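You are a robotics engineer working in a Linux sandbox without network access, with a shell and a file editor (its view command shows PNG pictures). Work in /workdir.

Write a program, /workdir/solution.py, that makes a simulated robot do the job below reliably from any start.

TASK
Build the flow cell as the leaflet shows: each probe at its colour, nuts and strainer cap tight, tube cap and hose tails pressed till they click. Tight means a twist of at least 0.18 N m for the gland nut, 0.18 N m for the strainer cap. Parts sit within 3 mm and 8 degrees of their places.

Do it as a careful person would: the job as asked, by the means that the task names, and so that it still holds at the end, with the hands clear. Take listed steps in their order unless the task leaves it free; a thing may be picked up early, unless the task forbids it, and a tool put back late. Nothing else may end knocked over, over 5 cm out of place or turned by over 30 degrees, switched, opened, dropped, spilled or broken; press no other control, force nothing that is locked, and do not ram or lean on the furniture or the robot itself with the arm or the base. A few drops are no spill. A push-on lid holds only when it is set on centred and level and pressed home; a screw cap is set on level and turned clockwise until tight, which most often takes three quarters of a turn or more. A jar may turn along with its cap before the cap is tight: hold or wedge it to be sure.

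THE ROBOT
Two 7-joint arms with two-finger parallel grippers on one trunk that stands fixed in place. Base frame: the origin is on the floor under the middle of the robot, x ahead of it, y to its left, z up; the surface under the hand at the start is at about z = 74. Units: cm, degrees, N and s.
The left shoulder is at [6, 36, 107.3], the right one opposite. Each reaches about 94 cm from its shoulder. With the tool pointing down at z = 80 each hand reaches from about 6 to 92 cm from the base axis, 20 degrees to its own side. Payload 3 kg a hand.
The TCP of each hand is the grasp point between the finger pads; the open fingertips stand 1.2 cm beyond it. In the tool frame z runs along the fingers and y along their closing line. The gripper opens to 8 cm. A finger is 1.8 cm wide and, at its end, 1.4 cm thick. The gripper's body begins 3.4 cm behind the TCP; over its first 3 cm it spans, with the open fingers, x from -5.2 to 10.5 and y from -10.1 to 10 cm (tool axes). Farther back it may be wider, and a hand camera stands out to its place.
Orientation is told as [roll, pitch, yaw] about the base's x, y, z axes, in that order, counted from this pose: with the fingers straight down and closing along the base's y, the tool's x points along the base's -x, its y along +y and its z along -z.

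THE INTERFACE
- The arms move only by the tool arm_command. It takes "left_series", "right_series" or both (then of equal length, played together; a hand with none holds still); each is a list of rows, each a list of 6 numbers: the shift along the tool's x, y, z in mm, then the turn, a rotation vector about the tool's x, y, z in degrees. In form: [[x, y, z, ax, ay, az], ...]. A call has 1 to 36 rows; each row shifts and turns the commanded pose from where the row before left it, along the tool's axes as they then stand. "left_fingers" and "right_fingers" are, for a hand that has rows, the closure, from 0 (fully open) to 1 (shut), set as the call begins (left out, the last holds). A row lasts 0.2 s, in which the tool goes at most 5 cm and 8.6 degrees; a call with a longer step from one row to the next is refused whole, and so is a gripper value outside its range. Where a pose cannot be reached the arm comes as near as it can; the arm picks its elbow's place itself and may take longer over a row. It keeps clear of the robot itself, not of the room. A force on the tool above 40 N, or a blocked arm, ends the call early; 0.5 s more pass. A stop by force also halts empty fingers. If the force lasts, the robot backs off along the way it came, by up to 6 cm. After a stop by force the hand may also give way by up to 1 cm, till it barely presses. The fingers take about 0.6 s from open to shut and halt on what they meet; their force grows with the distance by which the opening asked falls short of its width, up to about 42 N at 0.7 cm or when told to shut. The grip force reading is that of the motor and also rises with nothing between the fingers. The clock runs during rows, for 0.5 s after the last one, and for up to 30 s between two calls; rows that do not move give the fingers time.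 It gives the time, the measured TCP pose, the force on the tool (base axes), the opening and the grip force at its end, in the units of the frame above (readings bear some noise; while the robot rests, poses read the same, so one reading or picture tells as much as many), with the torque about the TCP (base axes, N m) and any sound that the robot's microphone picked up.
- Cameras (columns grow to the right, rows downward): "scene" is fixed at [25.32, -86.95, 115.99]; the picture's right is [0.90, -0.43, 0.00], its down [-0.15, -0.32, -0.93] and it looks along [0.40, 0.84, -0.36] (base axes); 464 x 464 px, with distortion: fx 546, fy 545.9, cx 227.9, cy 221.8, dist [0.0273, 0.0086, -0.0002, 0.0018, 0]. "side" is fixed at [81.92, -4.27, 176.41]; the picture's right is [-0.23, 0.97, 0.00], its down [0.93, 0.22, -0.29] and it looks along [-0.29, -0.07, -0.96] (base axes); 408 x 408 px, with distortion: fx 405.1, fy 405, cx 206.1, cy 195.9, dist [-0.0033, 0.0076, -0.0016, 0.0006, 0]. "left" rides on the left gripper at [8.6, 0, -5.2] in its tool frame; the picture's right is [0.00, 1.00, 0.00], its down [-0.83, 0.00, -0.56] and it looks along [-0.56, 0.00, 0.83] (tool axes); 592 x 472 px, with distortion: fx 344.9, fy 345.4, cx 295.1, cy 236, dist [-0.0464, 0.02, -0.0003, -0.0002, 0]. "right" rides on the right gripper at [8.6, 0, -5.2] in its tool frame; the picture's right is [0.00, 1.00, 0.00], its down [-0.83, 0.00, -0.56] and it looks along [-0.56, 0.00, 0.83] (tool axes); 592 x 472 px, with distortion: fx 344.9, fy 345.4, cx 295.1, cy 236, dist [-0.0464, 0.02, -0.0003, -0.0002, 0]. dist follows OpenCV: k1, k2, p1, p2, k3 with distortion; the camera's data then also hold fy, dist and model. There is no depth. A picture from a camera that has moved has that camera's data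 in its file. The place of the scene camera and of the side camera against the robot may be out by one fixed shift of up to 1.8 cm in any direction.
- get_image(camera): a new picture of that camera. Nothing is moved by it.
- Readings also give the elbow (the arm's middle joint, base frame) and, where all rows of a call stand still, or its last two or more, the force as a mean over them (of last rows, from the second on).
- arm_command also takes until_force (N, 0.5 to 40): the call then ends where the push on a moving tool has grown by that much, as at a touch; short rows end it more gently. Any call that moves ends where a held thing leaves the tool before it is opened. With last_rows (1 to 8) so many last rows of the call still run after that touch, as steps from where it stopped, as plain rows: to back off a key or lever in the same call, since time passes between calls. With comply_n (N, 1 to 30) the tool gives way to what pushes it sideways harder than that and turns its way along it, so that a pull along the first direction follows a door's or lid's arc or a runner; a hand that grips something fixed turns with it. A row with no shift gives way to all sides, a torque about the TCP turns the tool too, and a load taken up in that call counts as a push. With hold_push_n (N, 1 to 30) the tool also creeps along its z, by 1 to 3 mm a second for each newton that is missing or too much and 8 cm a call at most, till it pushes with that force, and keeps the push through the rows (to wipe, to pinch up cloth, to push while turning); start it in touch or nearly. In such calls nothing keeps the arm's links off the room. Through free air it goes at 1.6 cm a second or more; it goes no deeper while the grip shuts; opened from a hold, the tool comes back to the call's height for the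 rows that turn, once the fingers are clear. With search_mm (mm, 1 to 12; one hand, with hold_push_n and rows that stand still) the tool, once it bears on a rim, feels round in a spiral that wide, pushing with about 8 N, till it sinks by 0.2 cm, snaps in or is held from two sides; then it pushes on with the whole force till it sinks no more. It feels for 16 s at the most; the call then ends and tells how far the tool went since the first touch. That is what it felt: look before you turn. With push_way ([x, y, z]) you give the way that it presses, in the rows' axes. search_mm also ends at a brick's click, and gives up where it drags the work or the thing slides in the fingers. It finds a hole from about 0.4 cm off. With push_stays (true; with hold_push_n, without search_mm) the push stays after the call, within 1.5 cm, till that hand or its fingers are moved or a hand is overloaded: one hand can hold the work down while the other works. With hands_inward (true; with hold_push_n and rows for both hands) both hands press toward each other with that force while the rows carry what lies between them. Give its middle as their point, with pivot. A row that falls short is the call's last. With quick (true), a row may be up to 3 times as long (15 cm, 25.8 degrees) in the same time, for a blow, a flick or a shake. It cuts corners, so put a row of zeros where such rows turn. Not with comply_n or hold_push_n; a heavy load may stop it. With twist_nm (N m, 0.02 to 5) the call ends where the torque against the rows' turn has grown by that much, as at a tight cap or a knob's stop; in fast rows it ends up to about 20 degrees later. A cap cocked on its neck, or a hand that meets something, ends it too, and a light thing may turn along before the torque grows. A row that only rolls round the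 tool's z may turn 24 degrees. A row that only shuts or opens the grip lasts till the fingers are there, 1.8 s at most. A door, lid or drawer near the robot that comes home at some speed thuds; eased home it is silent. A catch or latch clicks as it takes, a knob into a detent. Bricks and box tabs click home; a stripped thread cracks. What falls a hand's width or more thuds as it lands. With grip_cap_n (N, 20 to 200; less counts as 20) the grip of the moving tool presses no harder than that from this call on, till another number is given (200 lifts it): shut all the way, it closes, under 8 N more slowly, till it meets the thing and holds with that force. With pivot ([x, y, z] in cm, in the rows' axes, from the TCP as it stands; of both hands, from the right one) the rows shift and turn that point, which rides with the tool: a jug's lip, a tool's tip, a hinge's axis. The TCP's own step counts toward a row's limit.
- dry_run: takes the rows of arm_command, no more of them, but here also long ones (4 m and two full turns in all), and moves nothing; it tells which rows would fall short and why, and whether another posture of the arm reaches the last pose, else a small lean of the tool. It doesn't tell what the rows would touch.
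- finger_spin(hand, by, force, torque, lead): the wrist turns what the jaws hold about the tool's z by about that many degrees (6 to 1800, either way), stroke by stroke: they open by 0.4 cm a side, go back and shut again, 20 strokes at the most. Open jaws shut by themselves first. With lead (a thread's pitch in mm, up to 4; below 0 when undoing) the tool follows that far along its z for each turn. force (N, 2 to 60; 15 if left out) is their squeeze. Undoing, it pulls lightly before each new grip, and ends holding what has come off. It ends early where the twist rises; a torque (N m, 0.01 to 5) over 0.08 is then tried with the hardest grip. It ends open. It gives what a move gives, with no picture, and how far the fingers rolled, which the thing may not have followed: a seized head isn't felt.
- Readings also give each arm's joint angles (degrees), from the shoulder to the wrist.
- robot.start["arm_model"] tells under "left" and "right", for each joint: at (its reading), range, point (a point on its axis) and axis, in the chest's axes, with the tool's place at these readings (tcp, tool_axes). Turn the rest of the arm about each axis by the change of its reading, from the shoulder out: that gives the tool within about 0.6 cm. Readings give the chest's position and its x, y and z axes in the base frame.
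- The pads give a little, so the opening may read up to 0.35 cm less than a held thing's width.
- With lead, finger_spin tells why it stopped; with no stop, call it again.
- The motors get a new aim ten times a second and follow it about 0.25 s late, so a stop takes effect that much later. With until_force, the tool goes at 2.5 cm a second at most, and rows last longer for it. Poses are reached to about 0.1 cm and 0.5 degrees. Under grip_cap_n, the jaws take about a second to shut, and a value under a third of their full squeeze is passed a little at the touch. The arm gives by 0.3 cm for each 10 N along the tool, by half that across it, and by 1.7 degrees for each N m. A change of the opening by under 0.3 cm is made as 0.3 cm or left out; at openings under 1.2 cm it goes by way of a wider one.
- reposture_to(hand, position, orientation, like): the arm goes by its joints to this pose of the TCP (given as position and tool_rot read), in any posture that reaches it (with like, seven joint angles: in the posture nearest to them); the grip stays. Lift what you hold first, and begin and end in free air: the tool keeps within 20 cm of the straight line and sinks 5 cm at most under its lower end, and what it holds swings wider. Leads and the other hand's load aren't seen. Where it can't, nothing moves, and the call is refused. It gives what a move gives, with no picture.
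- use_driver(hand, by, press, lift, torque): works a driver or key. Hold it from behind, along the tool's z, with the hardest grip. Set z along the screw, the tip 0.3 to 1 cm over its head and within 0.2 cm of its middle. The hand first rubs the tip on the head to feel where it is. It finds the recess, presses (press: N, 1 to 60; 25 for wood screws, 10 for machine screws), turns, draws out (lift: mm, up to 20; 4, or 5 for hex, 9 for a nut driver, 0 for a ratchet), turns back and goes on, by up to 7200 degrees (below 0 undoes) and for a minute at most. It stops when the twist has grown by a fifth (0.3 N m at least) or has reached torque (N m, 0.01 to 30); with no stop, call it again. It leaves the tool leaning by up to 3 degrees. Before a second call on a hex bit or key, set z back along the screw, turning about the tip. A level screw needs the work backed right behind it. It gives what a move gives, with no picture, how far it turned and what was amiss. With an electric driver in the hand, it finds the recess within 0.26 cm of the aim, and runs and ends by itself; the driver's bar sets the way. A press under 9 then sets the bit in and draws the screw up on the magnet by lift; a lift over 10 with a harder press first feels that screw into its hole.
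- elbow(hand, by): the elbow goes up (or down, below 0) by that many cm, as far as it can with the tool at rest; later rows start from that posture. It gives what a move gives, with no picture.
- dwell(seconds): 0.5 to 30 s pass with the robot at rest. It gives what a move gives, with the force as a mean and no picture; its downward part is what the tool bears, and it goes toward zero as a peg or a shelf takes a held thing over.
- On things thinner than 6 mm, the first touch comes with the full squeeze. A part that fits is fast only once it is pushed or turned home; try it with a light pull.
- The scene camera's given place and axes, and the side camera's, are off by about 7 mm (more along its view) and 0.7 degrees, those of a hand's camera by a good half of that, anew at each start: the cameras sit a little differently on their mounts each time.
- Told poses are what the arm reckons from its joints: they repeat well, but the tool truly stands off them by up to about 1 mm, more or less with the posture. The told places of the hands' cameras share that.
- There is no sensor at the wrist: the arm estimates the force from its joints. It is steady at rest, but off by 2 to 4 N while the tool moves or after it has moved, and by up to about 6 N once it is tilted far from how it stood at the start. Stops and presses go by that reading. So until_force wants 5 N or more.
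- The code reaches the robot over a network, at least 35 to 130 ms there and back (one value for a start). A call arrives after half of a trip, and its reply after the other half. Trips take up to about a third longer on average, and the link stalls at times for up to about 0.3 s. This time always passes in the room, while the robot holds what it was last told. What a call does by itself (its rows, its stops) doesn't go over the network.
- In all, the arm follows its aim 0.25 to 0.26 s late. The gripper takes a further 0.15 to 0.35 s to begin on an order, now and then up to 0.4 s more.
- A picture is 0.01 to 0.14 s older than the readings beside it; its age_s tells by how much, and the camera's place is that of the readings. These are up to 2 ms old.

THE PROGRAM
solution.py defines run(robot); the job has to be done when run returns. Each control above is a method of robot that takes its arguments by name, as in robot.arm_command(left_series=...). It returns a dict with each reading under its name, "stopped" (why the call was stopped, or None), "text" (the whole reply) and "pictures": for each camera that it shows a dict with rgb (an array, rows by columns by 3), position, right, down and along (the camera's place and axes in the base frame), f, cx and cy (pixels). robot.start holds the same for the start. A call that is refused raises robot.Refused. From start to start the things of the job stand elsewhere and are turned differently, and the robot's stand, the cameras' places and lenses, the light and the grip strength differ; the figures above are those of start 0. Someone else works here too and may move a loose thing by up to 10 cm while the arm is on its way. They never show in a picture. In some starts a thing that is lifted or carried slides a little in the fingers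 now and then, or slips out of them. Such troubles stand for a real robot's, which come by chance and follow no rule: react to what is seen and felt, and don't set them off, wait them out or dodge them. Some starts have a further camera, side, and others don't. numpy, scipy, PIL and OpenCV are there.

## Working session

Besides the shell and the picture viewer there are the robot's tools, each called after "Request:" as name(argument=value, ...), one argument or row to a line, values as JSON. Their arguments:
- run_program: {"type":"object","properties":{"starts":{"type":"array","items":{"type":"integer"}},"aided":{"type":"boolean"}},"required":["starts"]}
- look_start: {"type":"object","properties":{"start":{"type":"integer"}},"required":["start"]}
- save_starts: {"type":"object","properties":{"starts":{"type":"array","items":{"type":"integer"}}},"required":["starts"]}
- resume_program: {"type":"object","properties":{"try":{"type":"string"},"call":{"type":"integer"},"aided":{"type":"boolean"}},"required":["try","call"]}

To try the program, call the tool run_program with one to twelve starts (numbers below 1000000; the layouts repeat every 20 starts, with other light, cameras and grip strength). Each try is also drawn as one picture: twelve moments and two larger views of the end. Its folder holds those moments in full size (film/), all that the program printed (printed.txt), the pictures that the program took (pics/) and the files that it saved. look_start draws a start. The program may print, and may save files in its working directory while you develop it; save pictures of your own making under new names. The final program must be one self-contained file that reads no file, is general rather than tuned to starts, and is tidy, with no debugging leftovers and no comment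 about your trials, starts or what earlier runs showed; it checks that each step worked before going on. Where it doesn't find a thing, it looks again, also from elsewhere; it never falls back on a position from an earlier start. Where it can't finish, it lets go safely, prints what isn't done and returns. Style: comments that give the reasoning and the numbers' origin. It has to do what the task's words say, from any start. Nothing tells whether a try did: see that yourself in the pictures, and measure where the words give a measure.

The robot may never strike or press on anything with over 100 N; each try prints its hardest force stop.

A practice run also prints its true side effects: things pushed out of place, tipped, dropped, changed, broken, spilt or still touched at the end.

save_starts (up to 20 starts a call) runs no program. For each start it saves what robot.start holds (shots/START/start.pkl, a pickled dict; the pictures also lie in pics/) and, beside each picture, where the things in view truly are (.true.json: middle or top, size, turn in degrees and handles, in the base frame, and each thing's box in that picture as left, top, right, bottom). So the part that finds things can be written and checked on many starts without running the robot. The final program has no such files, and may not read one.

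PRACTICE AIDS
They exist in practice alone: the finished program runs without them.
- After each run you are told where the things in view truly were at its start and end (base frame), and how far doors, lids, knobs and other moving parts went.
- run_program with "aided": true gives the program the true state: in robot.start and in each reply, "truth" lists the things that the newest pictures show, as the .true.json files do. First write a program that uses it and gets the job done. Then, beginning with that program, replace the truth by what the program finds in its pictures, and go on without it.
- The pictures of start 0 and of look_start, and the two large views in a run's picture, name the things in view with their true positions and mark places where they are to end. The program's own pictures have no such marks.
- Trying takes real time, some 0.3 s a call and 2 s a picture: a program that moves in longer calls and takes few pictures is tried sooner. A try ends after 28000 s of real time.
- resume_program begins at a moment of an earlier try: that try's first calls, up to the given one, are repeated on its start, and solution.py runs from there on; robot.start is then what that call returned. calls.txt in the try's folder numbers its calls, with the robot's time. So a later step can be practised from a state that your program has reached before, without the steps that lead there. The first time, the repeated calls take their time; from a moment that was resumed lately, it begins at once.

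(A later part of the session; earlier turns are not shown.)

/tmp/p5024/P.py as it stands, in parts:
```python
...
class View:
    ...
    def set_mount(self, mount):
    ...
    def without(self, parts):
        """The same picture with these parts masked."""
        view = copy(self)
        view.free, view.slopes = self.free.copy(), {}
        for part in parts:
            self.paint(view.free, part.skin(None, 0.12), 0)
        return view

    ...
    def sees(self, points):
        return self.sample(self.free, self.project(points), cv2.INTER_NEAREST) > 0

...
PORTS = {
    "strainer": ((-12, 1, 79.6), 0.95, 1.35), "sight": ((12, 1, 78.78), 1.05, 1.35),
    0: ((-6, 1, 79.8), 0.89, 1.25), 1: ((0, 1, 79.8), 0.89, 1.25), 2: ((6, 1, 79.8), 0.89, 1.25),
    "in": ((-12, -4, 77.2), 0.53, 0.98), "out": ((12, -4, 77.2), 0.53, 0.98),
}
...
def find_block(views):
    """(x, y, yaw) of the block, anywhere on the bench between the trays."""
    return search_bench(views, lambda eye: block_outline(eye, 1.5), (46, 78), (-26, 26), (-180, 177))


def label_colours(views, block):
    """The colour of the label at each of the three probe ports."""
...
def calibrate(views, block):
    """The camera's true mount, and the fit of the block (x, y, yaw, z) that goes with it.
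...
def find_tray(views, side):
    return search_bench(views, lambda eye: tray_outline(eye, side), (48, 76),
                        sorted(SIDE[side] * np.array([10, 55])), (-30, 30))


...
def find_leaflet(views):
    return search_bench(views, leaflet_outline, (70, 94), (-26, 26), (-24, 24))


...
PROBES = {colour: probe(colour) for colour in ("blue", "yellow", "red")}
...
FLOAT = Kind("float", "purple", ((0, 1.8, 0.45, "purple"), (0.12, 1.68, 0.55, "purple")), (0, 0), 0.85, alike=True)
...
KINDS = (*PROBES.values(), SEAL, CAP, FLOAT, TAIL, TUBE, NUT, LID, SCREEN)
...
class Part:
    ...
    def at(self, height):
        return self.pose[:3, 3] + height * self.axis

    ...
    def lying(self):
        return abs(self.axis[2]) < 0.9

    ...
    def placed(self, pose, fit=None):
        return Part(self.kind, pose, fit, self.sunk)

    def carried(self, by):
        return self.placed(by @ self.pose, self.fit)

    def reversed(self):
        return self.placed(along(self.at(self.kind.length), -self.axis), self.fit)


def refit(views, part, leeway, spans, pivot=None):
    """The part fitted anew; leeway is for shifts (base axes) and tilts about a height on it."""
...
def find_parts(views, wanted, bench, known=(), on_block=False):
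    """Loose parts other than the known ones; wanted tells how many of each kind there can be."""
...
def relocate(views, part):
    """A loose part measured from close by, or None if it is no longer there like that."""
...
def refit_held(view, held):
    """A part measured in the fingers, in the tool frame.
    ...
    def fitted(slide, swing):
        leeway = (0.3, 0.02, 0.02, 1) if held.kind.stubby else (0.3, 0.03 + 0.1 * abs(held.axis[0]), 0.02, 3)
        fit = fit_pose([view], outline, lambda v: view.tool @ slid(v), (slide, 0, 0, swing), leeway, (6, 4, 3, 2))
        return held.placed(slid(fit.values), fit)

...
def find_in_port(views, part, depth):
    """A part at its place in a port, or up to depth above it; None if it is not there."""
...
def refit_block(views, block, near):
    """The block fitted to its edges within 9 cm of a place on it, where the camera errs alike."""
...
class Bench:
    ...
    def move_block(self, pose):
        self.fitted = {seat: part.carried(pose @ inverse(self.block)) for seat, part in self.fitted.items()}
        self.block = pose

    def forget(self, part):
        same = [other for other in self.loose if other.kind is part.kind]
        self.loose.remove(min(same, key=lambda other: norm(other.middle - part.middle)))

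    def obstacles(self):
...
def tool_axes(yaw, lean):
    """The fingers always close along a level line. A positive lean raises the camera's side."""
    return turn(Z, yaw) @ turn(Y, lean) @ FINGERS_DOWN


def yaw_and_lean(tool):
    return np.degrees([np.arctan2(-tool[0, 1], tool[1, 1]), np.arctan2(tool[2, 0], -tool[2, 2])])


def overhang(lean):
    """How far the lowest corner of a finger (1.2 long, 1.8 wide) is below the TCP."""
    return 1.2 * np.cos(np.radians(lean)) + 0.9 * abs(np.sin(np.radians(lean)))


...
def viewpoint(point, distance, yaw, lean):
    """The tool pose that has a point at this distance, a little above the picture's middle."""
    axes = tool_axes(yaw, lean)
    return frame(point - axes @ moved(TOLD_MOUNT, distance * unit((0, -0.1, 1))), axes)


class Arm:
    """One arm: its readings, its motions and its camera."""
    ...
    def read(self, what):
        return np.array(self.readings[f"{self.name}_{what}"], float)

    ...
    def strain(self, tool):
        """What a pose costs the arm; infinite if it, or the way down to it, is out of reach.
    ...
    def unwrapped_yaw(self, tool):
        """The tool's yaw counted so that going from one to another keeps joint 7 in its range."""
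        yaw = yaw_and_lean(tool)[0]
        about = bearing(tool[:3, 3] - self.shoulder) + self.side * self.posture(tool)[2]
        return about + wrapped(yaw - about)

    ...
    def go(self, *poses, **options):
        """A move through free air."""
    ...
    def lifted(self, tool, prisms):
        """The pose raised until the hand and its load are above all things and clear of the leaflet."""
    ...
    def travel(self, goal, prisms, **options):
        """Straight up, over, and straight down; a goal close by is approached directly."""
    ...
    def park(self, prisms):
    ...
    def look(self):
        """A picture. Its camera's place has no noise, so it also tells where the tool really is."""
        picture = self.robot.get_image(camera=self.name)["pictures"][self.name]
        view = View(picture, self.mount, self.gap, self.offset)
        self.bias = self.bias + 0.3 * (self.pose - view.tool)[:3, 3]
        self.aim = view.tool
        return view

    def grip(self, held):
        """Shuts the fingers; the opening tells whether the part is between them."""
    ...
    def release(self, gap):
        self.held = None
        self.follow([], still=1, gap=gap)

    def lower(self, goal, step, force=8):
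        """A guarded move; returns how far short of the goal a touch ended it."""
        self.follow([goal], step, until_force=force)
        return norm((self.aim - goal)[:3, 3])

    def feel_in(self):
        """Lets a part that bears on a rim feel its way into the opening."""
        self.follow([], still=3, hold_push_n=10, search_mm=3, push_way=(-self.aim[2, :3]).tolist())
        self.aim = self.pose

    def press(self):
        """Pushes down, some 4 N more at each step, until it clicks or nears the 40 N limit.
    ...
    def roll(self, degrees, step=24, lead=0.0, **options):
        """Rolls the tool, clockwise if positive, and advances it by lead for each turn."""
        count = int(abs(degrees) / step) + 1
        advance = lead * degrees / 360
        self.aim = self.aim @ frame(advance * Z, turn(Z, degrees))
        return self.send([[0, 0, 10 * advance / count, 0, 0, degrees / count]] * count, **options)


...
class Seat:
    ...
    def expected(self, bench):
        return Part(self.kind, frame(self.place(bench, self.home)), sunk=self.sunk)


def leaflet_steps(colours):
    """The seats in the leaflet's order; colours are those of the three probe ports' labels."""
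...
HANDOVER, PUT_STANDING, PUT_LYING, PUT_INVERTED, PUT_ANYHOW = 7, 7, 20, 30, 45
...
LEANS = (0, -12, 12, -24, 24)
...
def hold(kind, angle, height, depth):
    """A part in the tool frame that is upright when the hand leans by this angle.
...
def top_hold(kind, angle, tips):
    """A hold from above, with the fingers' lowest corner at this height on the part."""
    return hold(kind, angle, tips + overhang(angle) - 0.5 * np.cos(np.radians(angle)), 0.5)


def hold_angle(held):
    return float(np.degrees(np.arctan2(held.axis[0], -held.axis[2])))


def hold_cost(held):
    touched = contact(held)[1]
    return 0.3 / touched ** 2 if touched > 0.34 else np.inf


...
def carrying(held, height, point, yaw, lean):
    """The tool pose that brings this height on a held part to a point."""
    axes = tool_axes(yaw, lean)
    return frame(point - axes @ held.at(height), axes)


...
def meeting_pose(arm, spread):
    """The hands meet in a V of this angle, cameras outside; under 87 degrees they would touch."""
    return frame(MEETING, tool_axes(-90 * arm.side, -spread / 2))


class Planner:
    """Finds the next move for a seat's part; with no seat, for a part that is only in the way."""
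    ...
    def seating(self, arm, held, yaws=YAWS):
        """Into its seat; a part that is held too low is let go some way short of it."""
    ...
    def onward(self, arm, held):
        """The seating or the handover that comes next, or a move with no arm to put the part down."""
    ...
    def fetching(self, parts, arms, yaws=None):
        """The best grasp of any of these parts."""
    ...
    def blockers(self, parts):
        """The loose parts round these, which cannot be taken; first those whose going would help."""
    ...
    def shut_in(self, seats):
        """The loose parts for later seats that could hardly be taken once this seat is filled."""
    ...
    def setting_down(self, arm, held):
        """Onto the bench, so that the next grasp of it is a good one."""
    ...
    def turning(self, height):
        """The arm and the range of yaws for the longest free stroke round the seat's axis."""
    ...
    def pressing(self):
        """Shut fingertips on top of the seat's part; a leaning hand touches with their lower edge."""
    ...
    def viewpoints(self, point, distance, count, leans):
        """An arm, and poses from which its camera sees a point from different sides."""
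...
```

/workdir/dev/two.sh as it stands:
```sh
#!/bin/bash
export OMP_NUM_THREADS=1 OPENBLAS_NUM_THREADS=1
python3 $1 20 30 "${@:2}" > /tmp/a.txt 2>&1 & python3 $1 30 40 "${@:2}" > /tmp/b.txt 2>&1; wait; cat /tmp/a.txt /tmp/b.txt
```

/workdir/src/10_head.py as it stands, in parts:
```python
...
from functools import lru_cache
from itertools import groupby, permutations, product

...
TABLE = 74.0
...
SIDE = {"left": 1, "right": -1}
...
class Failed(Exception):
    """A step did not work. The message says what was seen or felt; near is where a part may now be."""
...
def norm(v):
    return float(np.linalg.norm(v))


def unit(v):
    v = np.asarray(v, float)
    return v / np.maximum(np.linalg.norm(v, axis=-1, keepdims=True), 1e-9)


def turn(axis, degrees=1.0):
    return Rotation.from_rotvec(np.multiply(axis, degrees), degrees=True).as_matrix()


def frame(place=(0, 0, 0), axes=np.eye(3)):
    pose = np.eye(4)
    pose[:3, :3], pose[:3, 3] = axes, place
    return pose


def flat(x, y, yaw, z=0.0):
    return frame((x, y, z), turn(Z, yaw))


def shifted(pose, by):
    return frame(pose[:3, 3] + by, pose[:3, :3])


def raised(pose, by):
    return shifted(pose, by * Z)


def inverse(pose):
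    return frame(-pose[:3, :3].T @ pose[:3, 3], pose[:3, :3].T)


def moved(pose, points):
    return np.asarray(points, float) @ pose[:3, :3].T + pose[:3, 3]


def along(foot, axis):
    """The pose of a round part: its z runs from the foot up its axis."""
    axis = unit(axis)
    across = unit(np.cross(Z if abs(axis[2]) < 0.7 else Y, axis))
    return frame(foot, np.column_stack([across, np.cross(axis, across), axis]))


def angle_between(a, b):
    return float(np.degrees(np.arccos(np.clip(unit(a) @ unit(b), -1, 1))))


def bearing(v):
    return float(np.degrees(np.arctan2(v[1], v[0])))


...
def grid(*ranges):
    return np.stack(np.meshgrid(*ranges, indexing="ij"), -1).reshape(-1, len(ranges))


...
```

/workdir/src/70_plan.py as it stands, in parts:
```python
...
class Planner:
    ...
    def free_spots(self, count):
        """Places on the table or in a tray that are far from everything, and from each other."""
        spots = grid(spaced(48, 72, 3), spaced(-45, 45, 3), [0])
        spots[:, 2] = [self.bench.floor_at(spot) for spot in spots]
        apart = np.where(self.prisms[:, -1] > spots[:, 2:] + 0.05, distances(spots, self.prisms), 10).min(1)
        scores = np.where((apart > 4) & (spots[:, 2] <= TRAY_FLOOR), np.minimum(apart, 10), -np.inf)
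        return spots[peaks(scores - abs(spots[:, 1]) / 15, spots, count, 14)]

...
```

View /tmp/a.png

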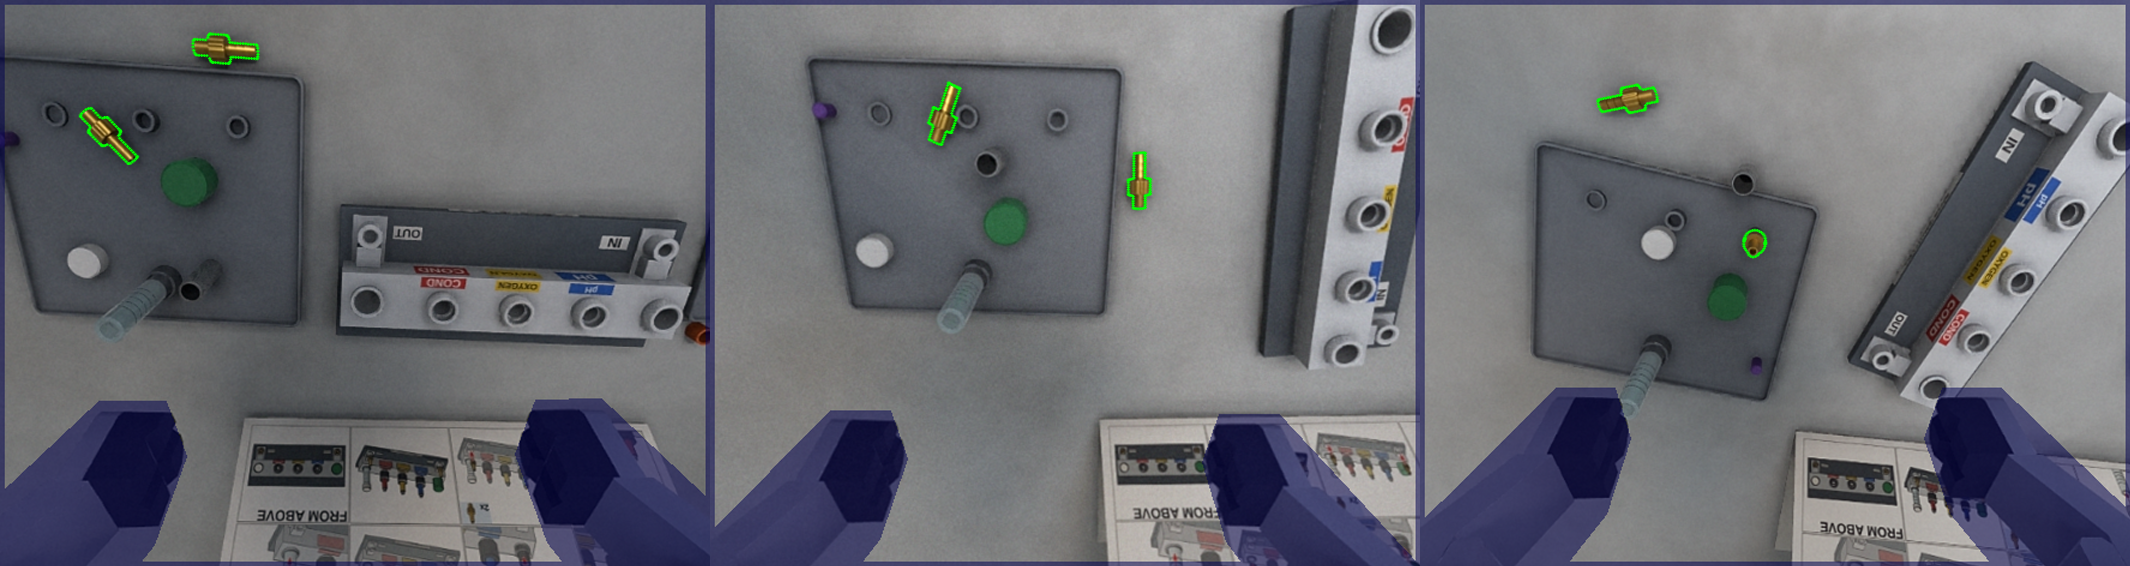

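```bash
cd /workdir && cat > dev/ed.py <<'EOF'
def sub(f,a,b):
    f='/workdir/src/'+[x for x in __import__('os').listdir('/workdir/src') if x.startswith(str(f))][0]
    s=open(f).read(); assert s.count(a)==1,(f,s.count(a),a); open(f,'w').write(s.replace(a,b))
EOF
python3 - <<'EOF'
import sys; sys.path.insert(0,'dev'); from ed import sub
sub(60,'''def contact(held):
    """The width of a held part between the pads, and the length along which they touch it."""
''','''def endwise(held):
    """Whether the pads bear on a held part's ends; otherwise they bear on its sides."""
    return abs(held.axis[1]) > 0.7


def contact(held):
    """The width of a held part between the pads, and the length along which they touch it."""
    if endwise(held):
        return held.kind.length, 2 * held.kind.drums[0][2]
''')
sub(70,'''def hold_angle(held):
    return float(np.degrees(np.arctan2(held.axis[0], -held.axis[2])))''','''def hold_angle(held):
    """The lean at which a held part is upright; one held by its ends counts as lying."""
    return 90.0 if endwise(held) else float(np.degrees(np.arctan2(held.axis[0], -held.axis[2])))''')
sub(70,'''    kind = part.kind
    for lift in (0, 0.35, 0.7):
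        if not part.lying:''','''    kind = part.kind

    def depth(height, lean, lift):
        centre = part.at(height)[2]
        tips = max(floor + 0.15, centre - 0.9) + lift
        return (tips + overhang(lean) - centre) / np.cos(np.radians(lean))

    for lift in (0, 0.35, 0.7):
        if not part.lying:''')
sub(70,'''                centre = part.at(height)[2]
                tips = max(floor + 0.15, centre - 0.9) + lift
                held = hold(kind, angle, height, (tips + overhang(lean) - centre) / np.cos(np.radians(lean)))
''','''                held = hold(kind, angle, height, depth(height, lean, lift))
''')
sub(70,'''(angle > 0) + askew], lean
''','''(angle > 0) + askew], lean
        # Where a wall leaves no room beside it, it can be moved by its ends.
        for lean, way, askew in product(LEANS, (Y, -Y), (0, -12, 12)) if kind.length < 6 and lift < 0.5 else ():
            held = Part(kind, along(depth(kind.length / 2, lean, lift) * Z - kind.length / 2 * way, way))
            yield 4 * lift + abs(lean) / 20 + abs(askew) / 4, held, [bearing(part.axis) - 90 * way[1] + askew], lean
''')
sub(70,'''    kind, ways = held.kind, []
''','''    if endwise(held):
        return [(PUT_LYING, 0, 90)]
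    kind, ways = held.kind, []
''')
sub(70,'''                cost += hold_cost(held)
                bound = best.cost - cost - (HANDOVER if part.lying else 1)
                if not bound > 0.5:
                    continue
''','''                cost += hold_cost(held)
                least = cost + (HANDOVER if part.lying else 1)
                if least + 0.5 >= best.cost:
                    continue
''')
sub(70,"prisms, bound, (0, -0.35, 0.35))","prisms, best.cost - least, (0, -0.35, 0.35))")
sub(70,'''                    axis = turn(Z, yaw_and_lean(move.tool)[0]) @ turn(Y, -tilt) @ Z
                    axis = Z if kind.alike and tilt == 180 else axis
''','''                    axis = (unit(held.carried(move.tool).axis * (1, 1, 0) + 1e-6 * X) if tilt % 180
                            else -Z if tilt and not kind.alike else Z)
''')
sub(70,"if not 87 <= spread <= 185:","if not 87 <= spread <= 185 or endwise(part):")
EOF
cat > src/80_job.py <<'EOF'
# ------------------------------------------------------------------ the job

# Each arm's first pictures: the place (for the left arm), the distance, the yaw and the lean.
SURVEY = (((62, 42), 36, 0, 12), ((64, 36), 32, -75, 15), ((62, 20), 36, 0, 12), ((70, 2), 38, -15, 0))
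# Its pictures of the block: the distance, the yaw, the lean and the fingers' opening.
CALIBRATION = ((26, 0, 10, 8), (24, -90, 10, 4), (20, -45, 5, 2))
# Where a lost part is looked for; the pictures of neighbouring places overlap.
SEARCH = grid((50, 70), (-50, -25, 0, 25, 50), [TABLE])
# The TCP's height for turning: the tips are on the nut, and the palm is 0.3 above the probes.
TURNING = 82.25
PITCH = 0.15


class Lost(Exception):
    """Something that the job needs is nowhere to be seen."""


class Job:
    """Each step is chosen from what is known then, so after a mishap the work simply goes on from there."""

    def __init__(self, robot):
        readings = dict(robot.start)
        self.robot, self.arms = robot, [Arm(robot, name, readings) for name in SIDE]
        self.arm = self.arms[0]      # the one at work; the other is parked
        self.bench, self.seats = Bench(), []
        self.doubts = []             # places where something may have moved
        self.misses = []             # parts that were not found or not caught where they were seen
        self.shifts = Counter()      # how often parts were moved out of the way for each seat
        self.block_moved = False

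    def planner(self, seat=None):
        return Planner(self.arms, self.bench, seat)

    def use(self, arm):
        for other in self.arms:
            if other is not arm:
                other.park(self.bench.obstacles())
        self.arm = arm
        return arm

    def reach(self, arm, tool, **options):
        """Brings a hand to a pose, and lets it settle there."""
        self.use(arm).travel(tool, self.bench.obstacles(), still=2, **options)

    def look_from(self, arm, tool, **options):
        self.reach(arm, tool, **options)
        return arm.look()

    def looks_at(self, place, distance, count, leans=(12,)):
        arm, tools = self.planner().viewpoints(place, distance, count, leans)
        for tool in tools:
            view = self.look_from(arm, tool)
            yield view.without([arm.held.carried(view.tool)] if arm.held else [])

    # ............................................................. looking

    def survey(self, swivel):
        """Finds everything and calibrates both cameras; another swivel gives other viewpoints."""
        bench, wide, close, fits = self.bench, {}, {}, {}
        for arm in self.arms:
            wide[arm] = [self.look_from(arm, viewpoint((x, arm.side * y, TABLE + 1), distance,
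                                                       arm.side * (yaw - swivel), lean), gap=8)
                         for (x, y), distance, yaw, lean in SURVEY]
        middle = [view for arm in self.arms for view in wide[arm][2:]]
        bench.leaflet = flat(*find_leaflet(middle).values)
        guess = find_block(middle).values
        for arm in reversed(self.arms):
            tools = [viewpoint((*guess[:2], 78), distance, arm.side * (yaw - swivel), lean)
                     for distance, yaw, lean, _ in CALIBRATION]
            close[arm] = [self.look_from(arm, arm.lifted(tool, bench.obstacles()), gap=gap)
                          for tool, (*_, gap) in zip(tools, CALIBRATION)]
            # The guess carries the error of a camera that is not yet calibrated.
            guesses = guess, find_block(close[arm]).values
            arm.mount, fits[arm] = max((calibrate(close[arm], block) for block in guesses),
                                       key=lambda result: result[1].evidence)
            if fits[arm].share < 0.65:
                raise Failed(f"the {arm.name} camera finds only {fits[arm].share:.0%} of the block's edges")
        blocks = np.array([flat(*fit.values[:4]) for fit in fits.values()])
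        agreed = blocks[:, :3, 3].mean(0) * (1, 1, 0)
        bench.block = flat(*agreed[:2], bearing(blocks[:, :3, 0].mean(0)))
        for arm, block in zip(fits, blocks):
            change = agreed - block[:3, 3]
            arm.offset, arm.aim = arm.offset + change, shifted(arm.aim, change)
            for view in wide[arm] + close[arm]:
                view.tool = shifted(view.tool, change)
                view.set_mount(arm.mount)
        bench.leaflet = flat(*find_leaflet(middle).values)
        bench.trays = {arm.name: flat(*find_tray(wide[arm][:3], arm.name).values) for arm in self.arms}
        self.seats = leaflet_steps(label_colours(close[self.arm], bench.block))
        self.take_stock([view for views in wide.values() for view in views])

    def missing(self):
        """The parts that are still needed and whose place is not known."""
        known = self.bench.loose + [arm.held for arm in self.arms if arm.held]
        return (Counter(seat.kind for seat in self.seats if seat not in self.bench.fitted)
                - Counter(part.kind for part in known))

    def times_missed(self, part):
        return sum(miss.kind is part.kind and norm(miss.middle - part.middle) < 0.7 for miss in self.misses)

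    def take_stock(self, views):
        """Brings the list of loose parts up to date, as far as these pictures show them."""
        before, doubtful = self.bench.loose, []
        loose = self.bench.loose = []
        for part in before:
            near = [view for view in views if view.sees(part.middle[None])[0] and norm(view.eye - part.middle) < 42]
            again = relocate(near, part) if len(near) > 1 else part
            (loose if again else doubtful).append(again or part)
        # What was missed three times is something else that looks like a part.
        lookalikes = [part for part in self.misses if self.times_missed(part) > 2]
        for on_block in (False, True):
            loose += find_parts(views, self.missing(), self.bench, loose + lookalikes, on_block)
        # A part that shows neither here nor elsewhere may merely be hidden.
        for part in doubtful:
            if self.missing()[part.kind]:
                loose.append(part)

    def review(self, place):
        place = np.clip(place, (44, -58, TABLE + 1), (74, 58, TABLE + 1))
        self.take_stock(list(self.looks_at(place, 28, 3)))

    def search(self, kinds):
        """Looks all over the bench, from near the hand outward, until no part of these kinds is missing."""
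        for place in sorted(SEARCH, key=lambda place: norm(place - self.arm.aim[:3, 3])):
            if not any(self.missing()[kind] for kind in kinds):
                return
            self.review(place)

    def find_block_again(self):
        views = list(self.looks_at(self.bench.block[:3, 3] + TABLE * Z, 36, 2))
        fit = find_block(views)
        if fit.share < 0.45:
            raise Failed("the block is not to be seen")
        self.bench.move_block(flat(*fit.values))
        self.block_moved = False

    def register(self, view, seat):
        """Measures the seat in the very picture that guides the hand, so that the camera's errors cancel."""
        bench = self.bench
        block, fit = refit_block([view.without(bench.fitted.values())], bench.block, PORTS[seat.port][0])
        if fit.share < 0.4:
            self.block_moved = True
            raise Failed(f"only {fit.share:.0%} of the block's edges are where they were")
        bench.move_block(block)

    def inspect(self, seat):
        """Looks whether the part that was let go at a seat is in it."""
        kind, bench = seat.kind, self.bench
        middle = seat.expected(bench).middle
        if kind is FLOAT:
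            # It shows only from straight above, through the tube's mouth.
            views, depth = self.looks_at(middle, 19, 2, (28.5,)), 0
        else:
            views, depth = self.looks_at(middle, 19, 2), seat.entry - seat.home
            if norm((self.arm.aim[:3, 3] - middle)[:2]) < 3:
                views = chain([self.arm.look()], views)
        part = None
        for view in views:
            self.register(view, seat)
            part = find_in_port([view], seat.expected(bench), depth) or part
            # The task allows 0.3; a thread or a catch takes a part in from somewhat higher.
            limit = seat.let_go + 0.4 if seat.finish else seat.home + 0.3
            if part and (kind is FLOAT or part.at(0)[2] < limit):
                bench.fitted[seat], seat.visited, seat.done = part, False, not seat.finish
                return
        seat.visited = False
        if part:
            bench.loose.append(part)
            raise Failed(f"it stands {part.at(0)[2] - seat.home:.1f} cm too high")
        raise Failed("it is not to be seen in its place", near=middle)

    # ............................................................ handling

    def choose_and_fetch(self, seat):
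        """Takes up a part for the seat, or first one that is in the way or about to be shut in."""
        planner = self.planner(seat)
        parts = [part for part in self.bench.loose if part.kind is seat.kind]
        move = planner.fetching(parts, self.arms)
        if self.shifts[seat] < 4:
            for other in planner.shut_in(self.seats) if move.arm else planner.blockers(parts):
                aside = self.planner().fetching([other], self.arms)
                if aside.arm:
                    self.shifts[seat] += 1
                    return self.fetch(aside, None)
        if not move.arm:
            raise Failed(f"there is no room to take the {seat.kind.name}", near=parts[0].middle)
        self.fetch(move, seat)

    def fetch(self, move, seat):
        arm, seen, bench = move.arm, move.part, self.bench
        yaw = yaw_and_lean(move.tool)[0]
        views = []
        if seen.lying:
            # Seen along its length alone, its slope cannot be told.
            side = min((arm.lifted(viewpoint(seen.middle, 18, yaw + way, 12), bench.obstacles())
                        for way in (-70, 70)), key=arm.strain)
            views += [self.look_from(arm, side)] if arm.strain(side) < np.inf else []
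        views.append(self.look_from(arm, raised(move.tool, 5), gap=move.gap))
        # A part that was found again just where the close look had missed it is believed.
        part = relocate(views, seen) or (seen if self.times_missed(seen) else None)
        bench.forget(seen)
        if part is None:
            self.misses.append(seen)
            raise Failed(f"the {seen.kind.name} is no longer where it was", near=seen.middle)
        bench.loose.append(part)
        move = self.planner(seat).fetching([part], [arm], (yaw, yaw - 8, yaw + 8))
        if not move.arm:
            raise Failed(f"the {part.kind.name} cannot be taken from this side")
        self.reach(arm, raised(move.tool, 3.5), gap=move.gap)
        bench.forget(part)
        try:
            if arm.lower(move.tool, 0.5, 10) > 0.35:
                raise Failed(f"the hand met something on its way down to the {part.kind.name}")
            off = moved(inverse(arm.pose), move.tool[:3, 3])
            arm.grip(move.held.carried(frame(off * (1, 0, 1))))
        except Failed as trouble:
            self.misses.append(part)
            raise Failed(str(trouble), near=part.middle) from None
        arm.go(raised(arm.aim, 2.5), arm.lifted(raised(arm.aim, 2.5), bench.obstacles()), step=2.5)

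    def deliver(self, arm, seat):
        """Takes the part in a hand one step on: into its seat, to the other hand, or onto the bench."""
        arm.go(arm.lifted(arm.aim, self.bench.obstacles()), still=1)
        arm.held = refit_held(arm.look(), arm.held)
        move = self.planner(seat if arm.held.kind is seat.kind else None).onward(arm, arm.held)
        if move.arm is arm:
            self.insert(move, seat)
        elif move.arm:
            self.hand_over(arm, move)
        else:
            self.put_down(arm)

    def put_down(self, arm):
        seat = next(seat for seat in self.seats if seat.kind is arm.held.kind and not seat.done)
        move = self.planner(seat).setting_down(arm, arm.held)
        if not move.arm:
            raise Failed(f"there is no room to put the {arm.held.kind.name} down")
        self.reach(arm, raised(move.tool, 2))
        arm.lower(raised(move.tool, -0.4), 0.2, 6)
        arm.release(move.gap)
        self.bench.loose.append(move.part)
        arm.go(raised(arm.aim, 3), step=1.5)

    def hand_over(self, giver, move):
        taker, new = move.arm, move.held
        yaw, lean = yaw_and_lean(move.tool)
        view = self.look_from(giver, meeting_pose(giver, -2 * lean))
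        giver.held = refit_held(view, move.part)
        top = new.kind.length
        if norm(giver.held.at(top) - move.part.at(top)) > 0.35:
            return     # it has slid, so the handover is planned anew
        part = giver.held.carried(view.tool)

        def taking(back):
            return carrying(new, top, part.at(top), yaw, lean) @ frame(-back * Z)

        self.arm = taker
        taker.travel(taking(12), self.bench.obstacles(), gap=move.gap)
        try:
            taker.go(taking(3.5), step=2.5, still=2)
            # The taker's own camera measures the end that stands out of the giver's fingers.
            end = refit([taker.look()], replace(part, sunk=new.kind.tips - 0.3), (0.15, 0.15, 0.15, 2, 2), (8, 5, 3, 2), top)
            part = replace(end, sunk=-1.0) if end.fit.share > 0.4 else part
            if taker.lower(taking(0), 0.4) > 0.3:
                raise Failed("the hands met too early")
            held = part.carried(inverse(taker.pose))
            taker.grip(held.placed(along(held.at(0) * (1, 0, 1), held.axis * (1, 0, 1))))
            giver.release(giver.gap + 1.5)
        finally:
            empty = taker if giver.held else giver
            empty.go(empty.aim @ frame(-9 * Z), step=2)
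            self.arm = giver if giver.held else taker
        self.use(taker)

    def line_up(self, move, seat):
        """Brings a held part just over its opening, by sight; gives the move that is left."""
        arm, yaw = move.arm, yaw_and_lean(move.tool)[0]
        arm.held = move.held

        def over(rise):
            return shifted(move.tool, seat.place(self.bench, seat.entry + rise) - moved(move.tool, move.held.at(0)))

        for attempt, rise in enumerate((2.5, 0.45, 0.45, 0.45)):
            if attempt > 1:
                arm.go(over(1.2))     # the joints stick: a small step sideways alone is not followed
            view = self.look_from(arm, over(rise))
            arm.held = refit_held(view, arm.held)
            view = view.without([arm.held.carried(view.tool)])
            self.register(view, seat)
            if seat.mate and attempt == 0:
                # A part in a port has some play, and it is its mouth that counts.
                mate = self.bench.fitted[seat.mate]
                mate = refit([view], mate, (0.06, 0.06, 0.05, 1, 1), (6, 4, 3, 2), mate.sunk)
                if mate.fit.share > 0.35:
                    self.bench.fitted[seat.mate] = mate
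            move = self.planner(seat).seating(arm, arm.held, [yaw])
            if not move.arm:
                raise Failed("it has shifted in the fingers")
            miss = inverse(view.tool) @ over(rise)
            if attempt and norm((over(rise) - view.tool)[:2, 3]) < 0.07 and angle_between(miss[:3, 2], Z) < 1.5:
                break
        return move

    def insert(self, move, seat):
        move = self.line_up(move, seat)
        arm = move.arm
        seat.visited, arm.heard = True, ""
        # It aims 0.15 too deep, so that the part is felt to bear. A stop 0.3 early is a rim.
        for force in (8, 10, 13):
            if arm.lower(raised(move.tool, -0.15), 0.25, force) < 0.45:
                break
            # Feeling about would only drag a probe's seal along.
            if seat.kind not in PROBES.values():
                arm.feel_in()
        else:
            seat.visited = False
            raise Failed(f"it sticks {(arm.aim - move.tool)[2, 3]:.1f} cm short of its seat")
        seat.felt = True
        if seat.finish == "click" and moved(move.tool, move.held.at(0))[2] < seat.let_go + 0.05:
            arm.press()
        arm.release(move.gap)
        if seat.finish == "click" and arm.clicked:
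            self.bench.fitted[seat], seat.visited, seat.done = seat.expected(self.bench), False, True
        arm.go(raised(arm.aim, 5), step=2.5, still=1)

    def press_home(self, seat):
        """Presses a part that has not clicked yet with the shut fingertips."""
        move = self.planner(seat).pressing()
        if move.arm:
            arm = move.arm
            self.register(self.look_from(arm, raised(move.tool, 4), gap=0, grip_cap_n=20), seat)
            self.reach(arm, raised(move.tool, 1))
            arm.heard = ""
            arm.lower(raised(move.tool, -0.8), 0.2)
            arm.press()
            arm.go(raised(arm.aim, 4), step=2.5, still=1)
            seat.done = arm.clicked
        if not seat.done:
            del self.bench.fitted[seat]
            seat.visited = True
            raise Failed("it did not click")

    def tighten(self, seat):
        """Turns a nut or cap clockwise, stroke by stroke, until two strokes in a row meet a firm twist.

        The stop is set to 0.5 N m, as the torque reading wanders by 0.2; that is well over the 0.18
        asked for. Fingers that slip before it still twist harder than 0.18, so the turning also
        ends after 1800 degrees: the thread is three turns long. The picture then has the last word.
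        """
        arm, low, high = self.planner(seat).turning(TURNING)
        if not arm:
            raise Failed("there is no room to turn it")
        kind, bench = seat.kind, self.bench
        gap = 2 * kind.radius + 1.1

        def start(rise):
            return frame(replace(seat, mate=None).place(bench, TURNING + rise), tool_axes(high, 0))

        self.register(self.look_from(arm, start(4), gap=gap), seat)
        self.reach(arm, start(2))
        if arm.lower(start(0.15), 0.4, 10) > 0.35:
            raise Failed("the hand met something on its way down to it")
        turned = stops = 0
        while True:
            arm.grip(top_hold(kind, 0, kind.length - 0.8))
            try:
                before = arm.unwrapped_yaw(arm.pose)
                # The stop comes late in fast rows, so they slow down toward the thread's end.
                stopped = arm.roll(high - low, 24 if turned < 500 and not stops else 12, PITCH, twist_nm=0.5)
                stroke = before - arm.unwrapped_yaw(arm.pose)
            finally:
                arm.release(gap)
            turned += stroke
            stops = (stops + 1 if stroke < 70 else 1) if stopped else 0
            if stops == 2 or turned > 1800:
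                break
            arm.roll(-stroke)
            arm.go(start(0.15 if turned < 500 else 0.05), still=1)
        arm.go(raised(arm.aim, 5), step=2.5, still=2)
        view = arm.look()
        self.register(view, seat)
        part = find_in_port([view], seat.expected(bench), 1.0)
        if part is None or part.at(0)[2] > seat.home + 0.25:
            del bench.fitted[seat]
            seat.visited = True
            raise Failed(f"it is not seen to be down after {turned:.0f} degrees")
        bench.fitted[seat], seat.done = part, True

    # .......................................................... the sequence

    def advance(self, seat):
        """One step toward finishing a seat."""
        holders = [arm for arm in self.arms if arm.held]
        if self.block_moved:
            self.find_block_again()
        elif holders:
            self.deliver(self.use(holders[0]), seat)
        elif seat in self.bench.fitted:
            (self.tighten if seat.finish == "turn" else self.press_home)(seat)
        elif seat.visited:
            self.inspect(seat)
        elif self.doubts:
            self.review(self.doubts.pop())
        elif any(part.kind is seat.kind for part in self.bench.loose):
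            self.choose_and_fetch(seat)
        else:
            self.recover_lost(seat)

    def recover_lost(self, seat):
        count = self.missing()[seat.kind]
        self.search([seat.kind])
        if self.missing()[seat.kind] < count:
            return
        if seat.felt:
            print(f"{seat} was felt to go in and is nowhere else, but no picture confirms it.")
            self.bench.fitted[seat], seat.done = seat.expected(self.bench), not seat.finish
        elif self.misses:
            self.misses.clear()
        else:
            raise Lost(f"no {seat.kind.name} is to be seen on the bench")

    def attempt(self, what, step, *arguments):
        """Runs a step. If it fails, notes how and where, and gives False."""
        try:
            step(*arguments)
            return True
        except (Failed, self.robot.Refused) as trouble:
            print(f"{what}: {trouble}")
            for arm in self.arms:
                arm.aim = arm.pose
            self.arm.mishaps.append(self.arm.aim)
            if getattr(trouble, "near", None) is not None:
                self.doubts.append(np.array(trouble.near))
            return False

    def build(self):
        if not any(self.attempt("Survey", self.survey, swivel) for swivel in (0, 15, 30)):
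            raise Lost("the block is not to be seen clearly")
        # A part whose place is unknown could be knocked over.
        self.attempt("Search", self.search, KINDS)
        for seat in self.seats:
            for _ in range(45):     # a seat takes 3 to 5 steps, and a mishap as many again
                self.attempt(f"At {seat}", self.advance, seat)
                if seat.done:
                    break
            else:
                raise Lost(f"{seat} could not be finished")

    def stand_back(self):
        for arm in self.arms:
            for _ in range(3):
                if arm.held:
                    self.attempt("Letting go", self.put_down, arm)
        for arm in sorted(self.arms, key=lambda arm: arm is not self.arm):
            self.attempt("Parking", arm.park, self.bench.obstacles())


def run(robot):
    job = Job(robot)
    try:
        job.build()
    except Lost as reason:
        print(f"Stopping: {reason}.")
    job.stand_back()
    undone = [str(seat) for seat in job.seats if not seat.done] if job.seats else ["everything"]
    print("Not done: " + "; ".join(undone) if undone else "The flow cell is built.")
EOF
sed -i 's/^from itertools import groupby/from itertools import chain, groupby/' src/10_head.py
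dev/two.sh dev/t18.py | grep -E "^(4|11|12|15|16) "
```

```text
4 10s/2 seal:L(19.5)l-96/-21>down[48. -1.]U U(1.1)l-60/0>(0.3)l-60/0 | seal:[shift blue probe]U(11.5)l-30/0>down[48.  0.]U U(3.8)l-105/12>(1.5)l-180/12 | tube:[shift hose tail]L(25.0)r87/0>down[48. 15.]L U(0.8)r15/0>(0.3)r30/0 | tail:L(8.6)r75/0>HO0>(0.9)l-45/0 press (0.4)r75/0 | tail:L(15.5)r151/-24>HO24>(2.6)l-165/24 press (1.9)r-150/0
11 6s/2 tube:[shift hose tail]L(29.5)r41/12>down[ 70. -11.]L U(0.7)r15/0>(0.2)r45/0 | tail:L(8.7)r45/0>HO0>(0.9)l-45/0 press (0.3)r60/0 | tail:L(12.6)r17/13>HO-12>(3.2)l30/-12 press (2.4)r-180/0
12 11s/6 seal:U(5.6)l-165/-24>(1.5)l-45/-24 | tail:L(10.6)r39/-0>HO0>(0.9)l-45/0 press (0.4)r75/0 | tail:L(25.2)r-4/0>down[48.  0.]L L(10.7)r75/0>HO-24>(2.9)l-15/-24 press (2.3)r15/-12
15 16s/10 tail:L(25.0)r11/0>down[ 48. -27.]L L(10.3)l-60/-12>HO12>(2.2)r-75/12 press (2.6)r60/-12
16 20s/11 tail:L(14.4)r144/3>HO0>(1.0)l-90/0 press (1.1)l-75/0 | tail:L(24.9)r94/0>down[ 60. -24.]L L(11.0)r75/0>HO-24>(3.0)l-90/-24 press (1.3)r120/0
```

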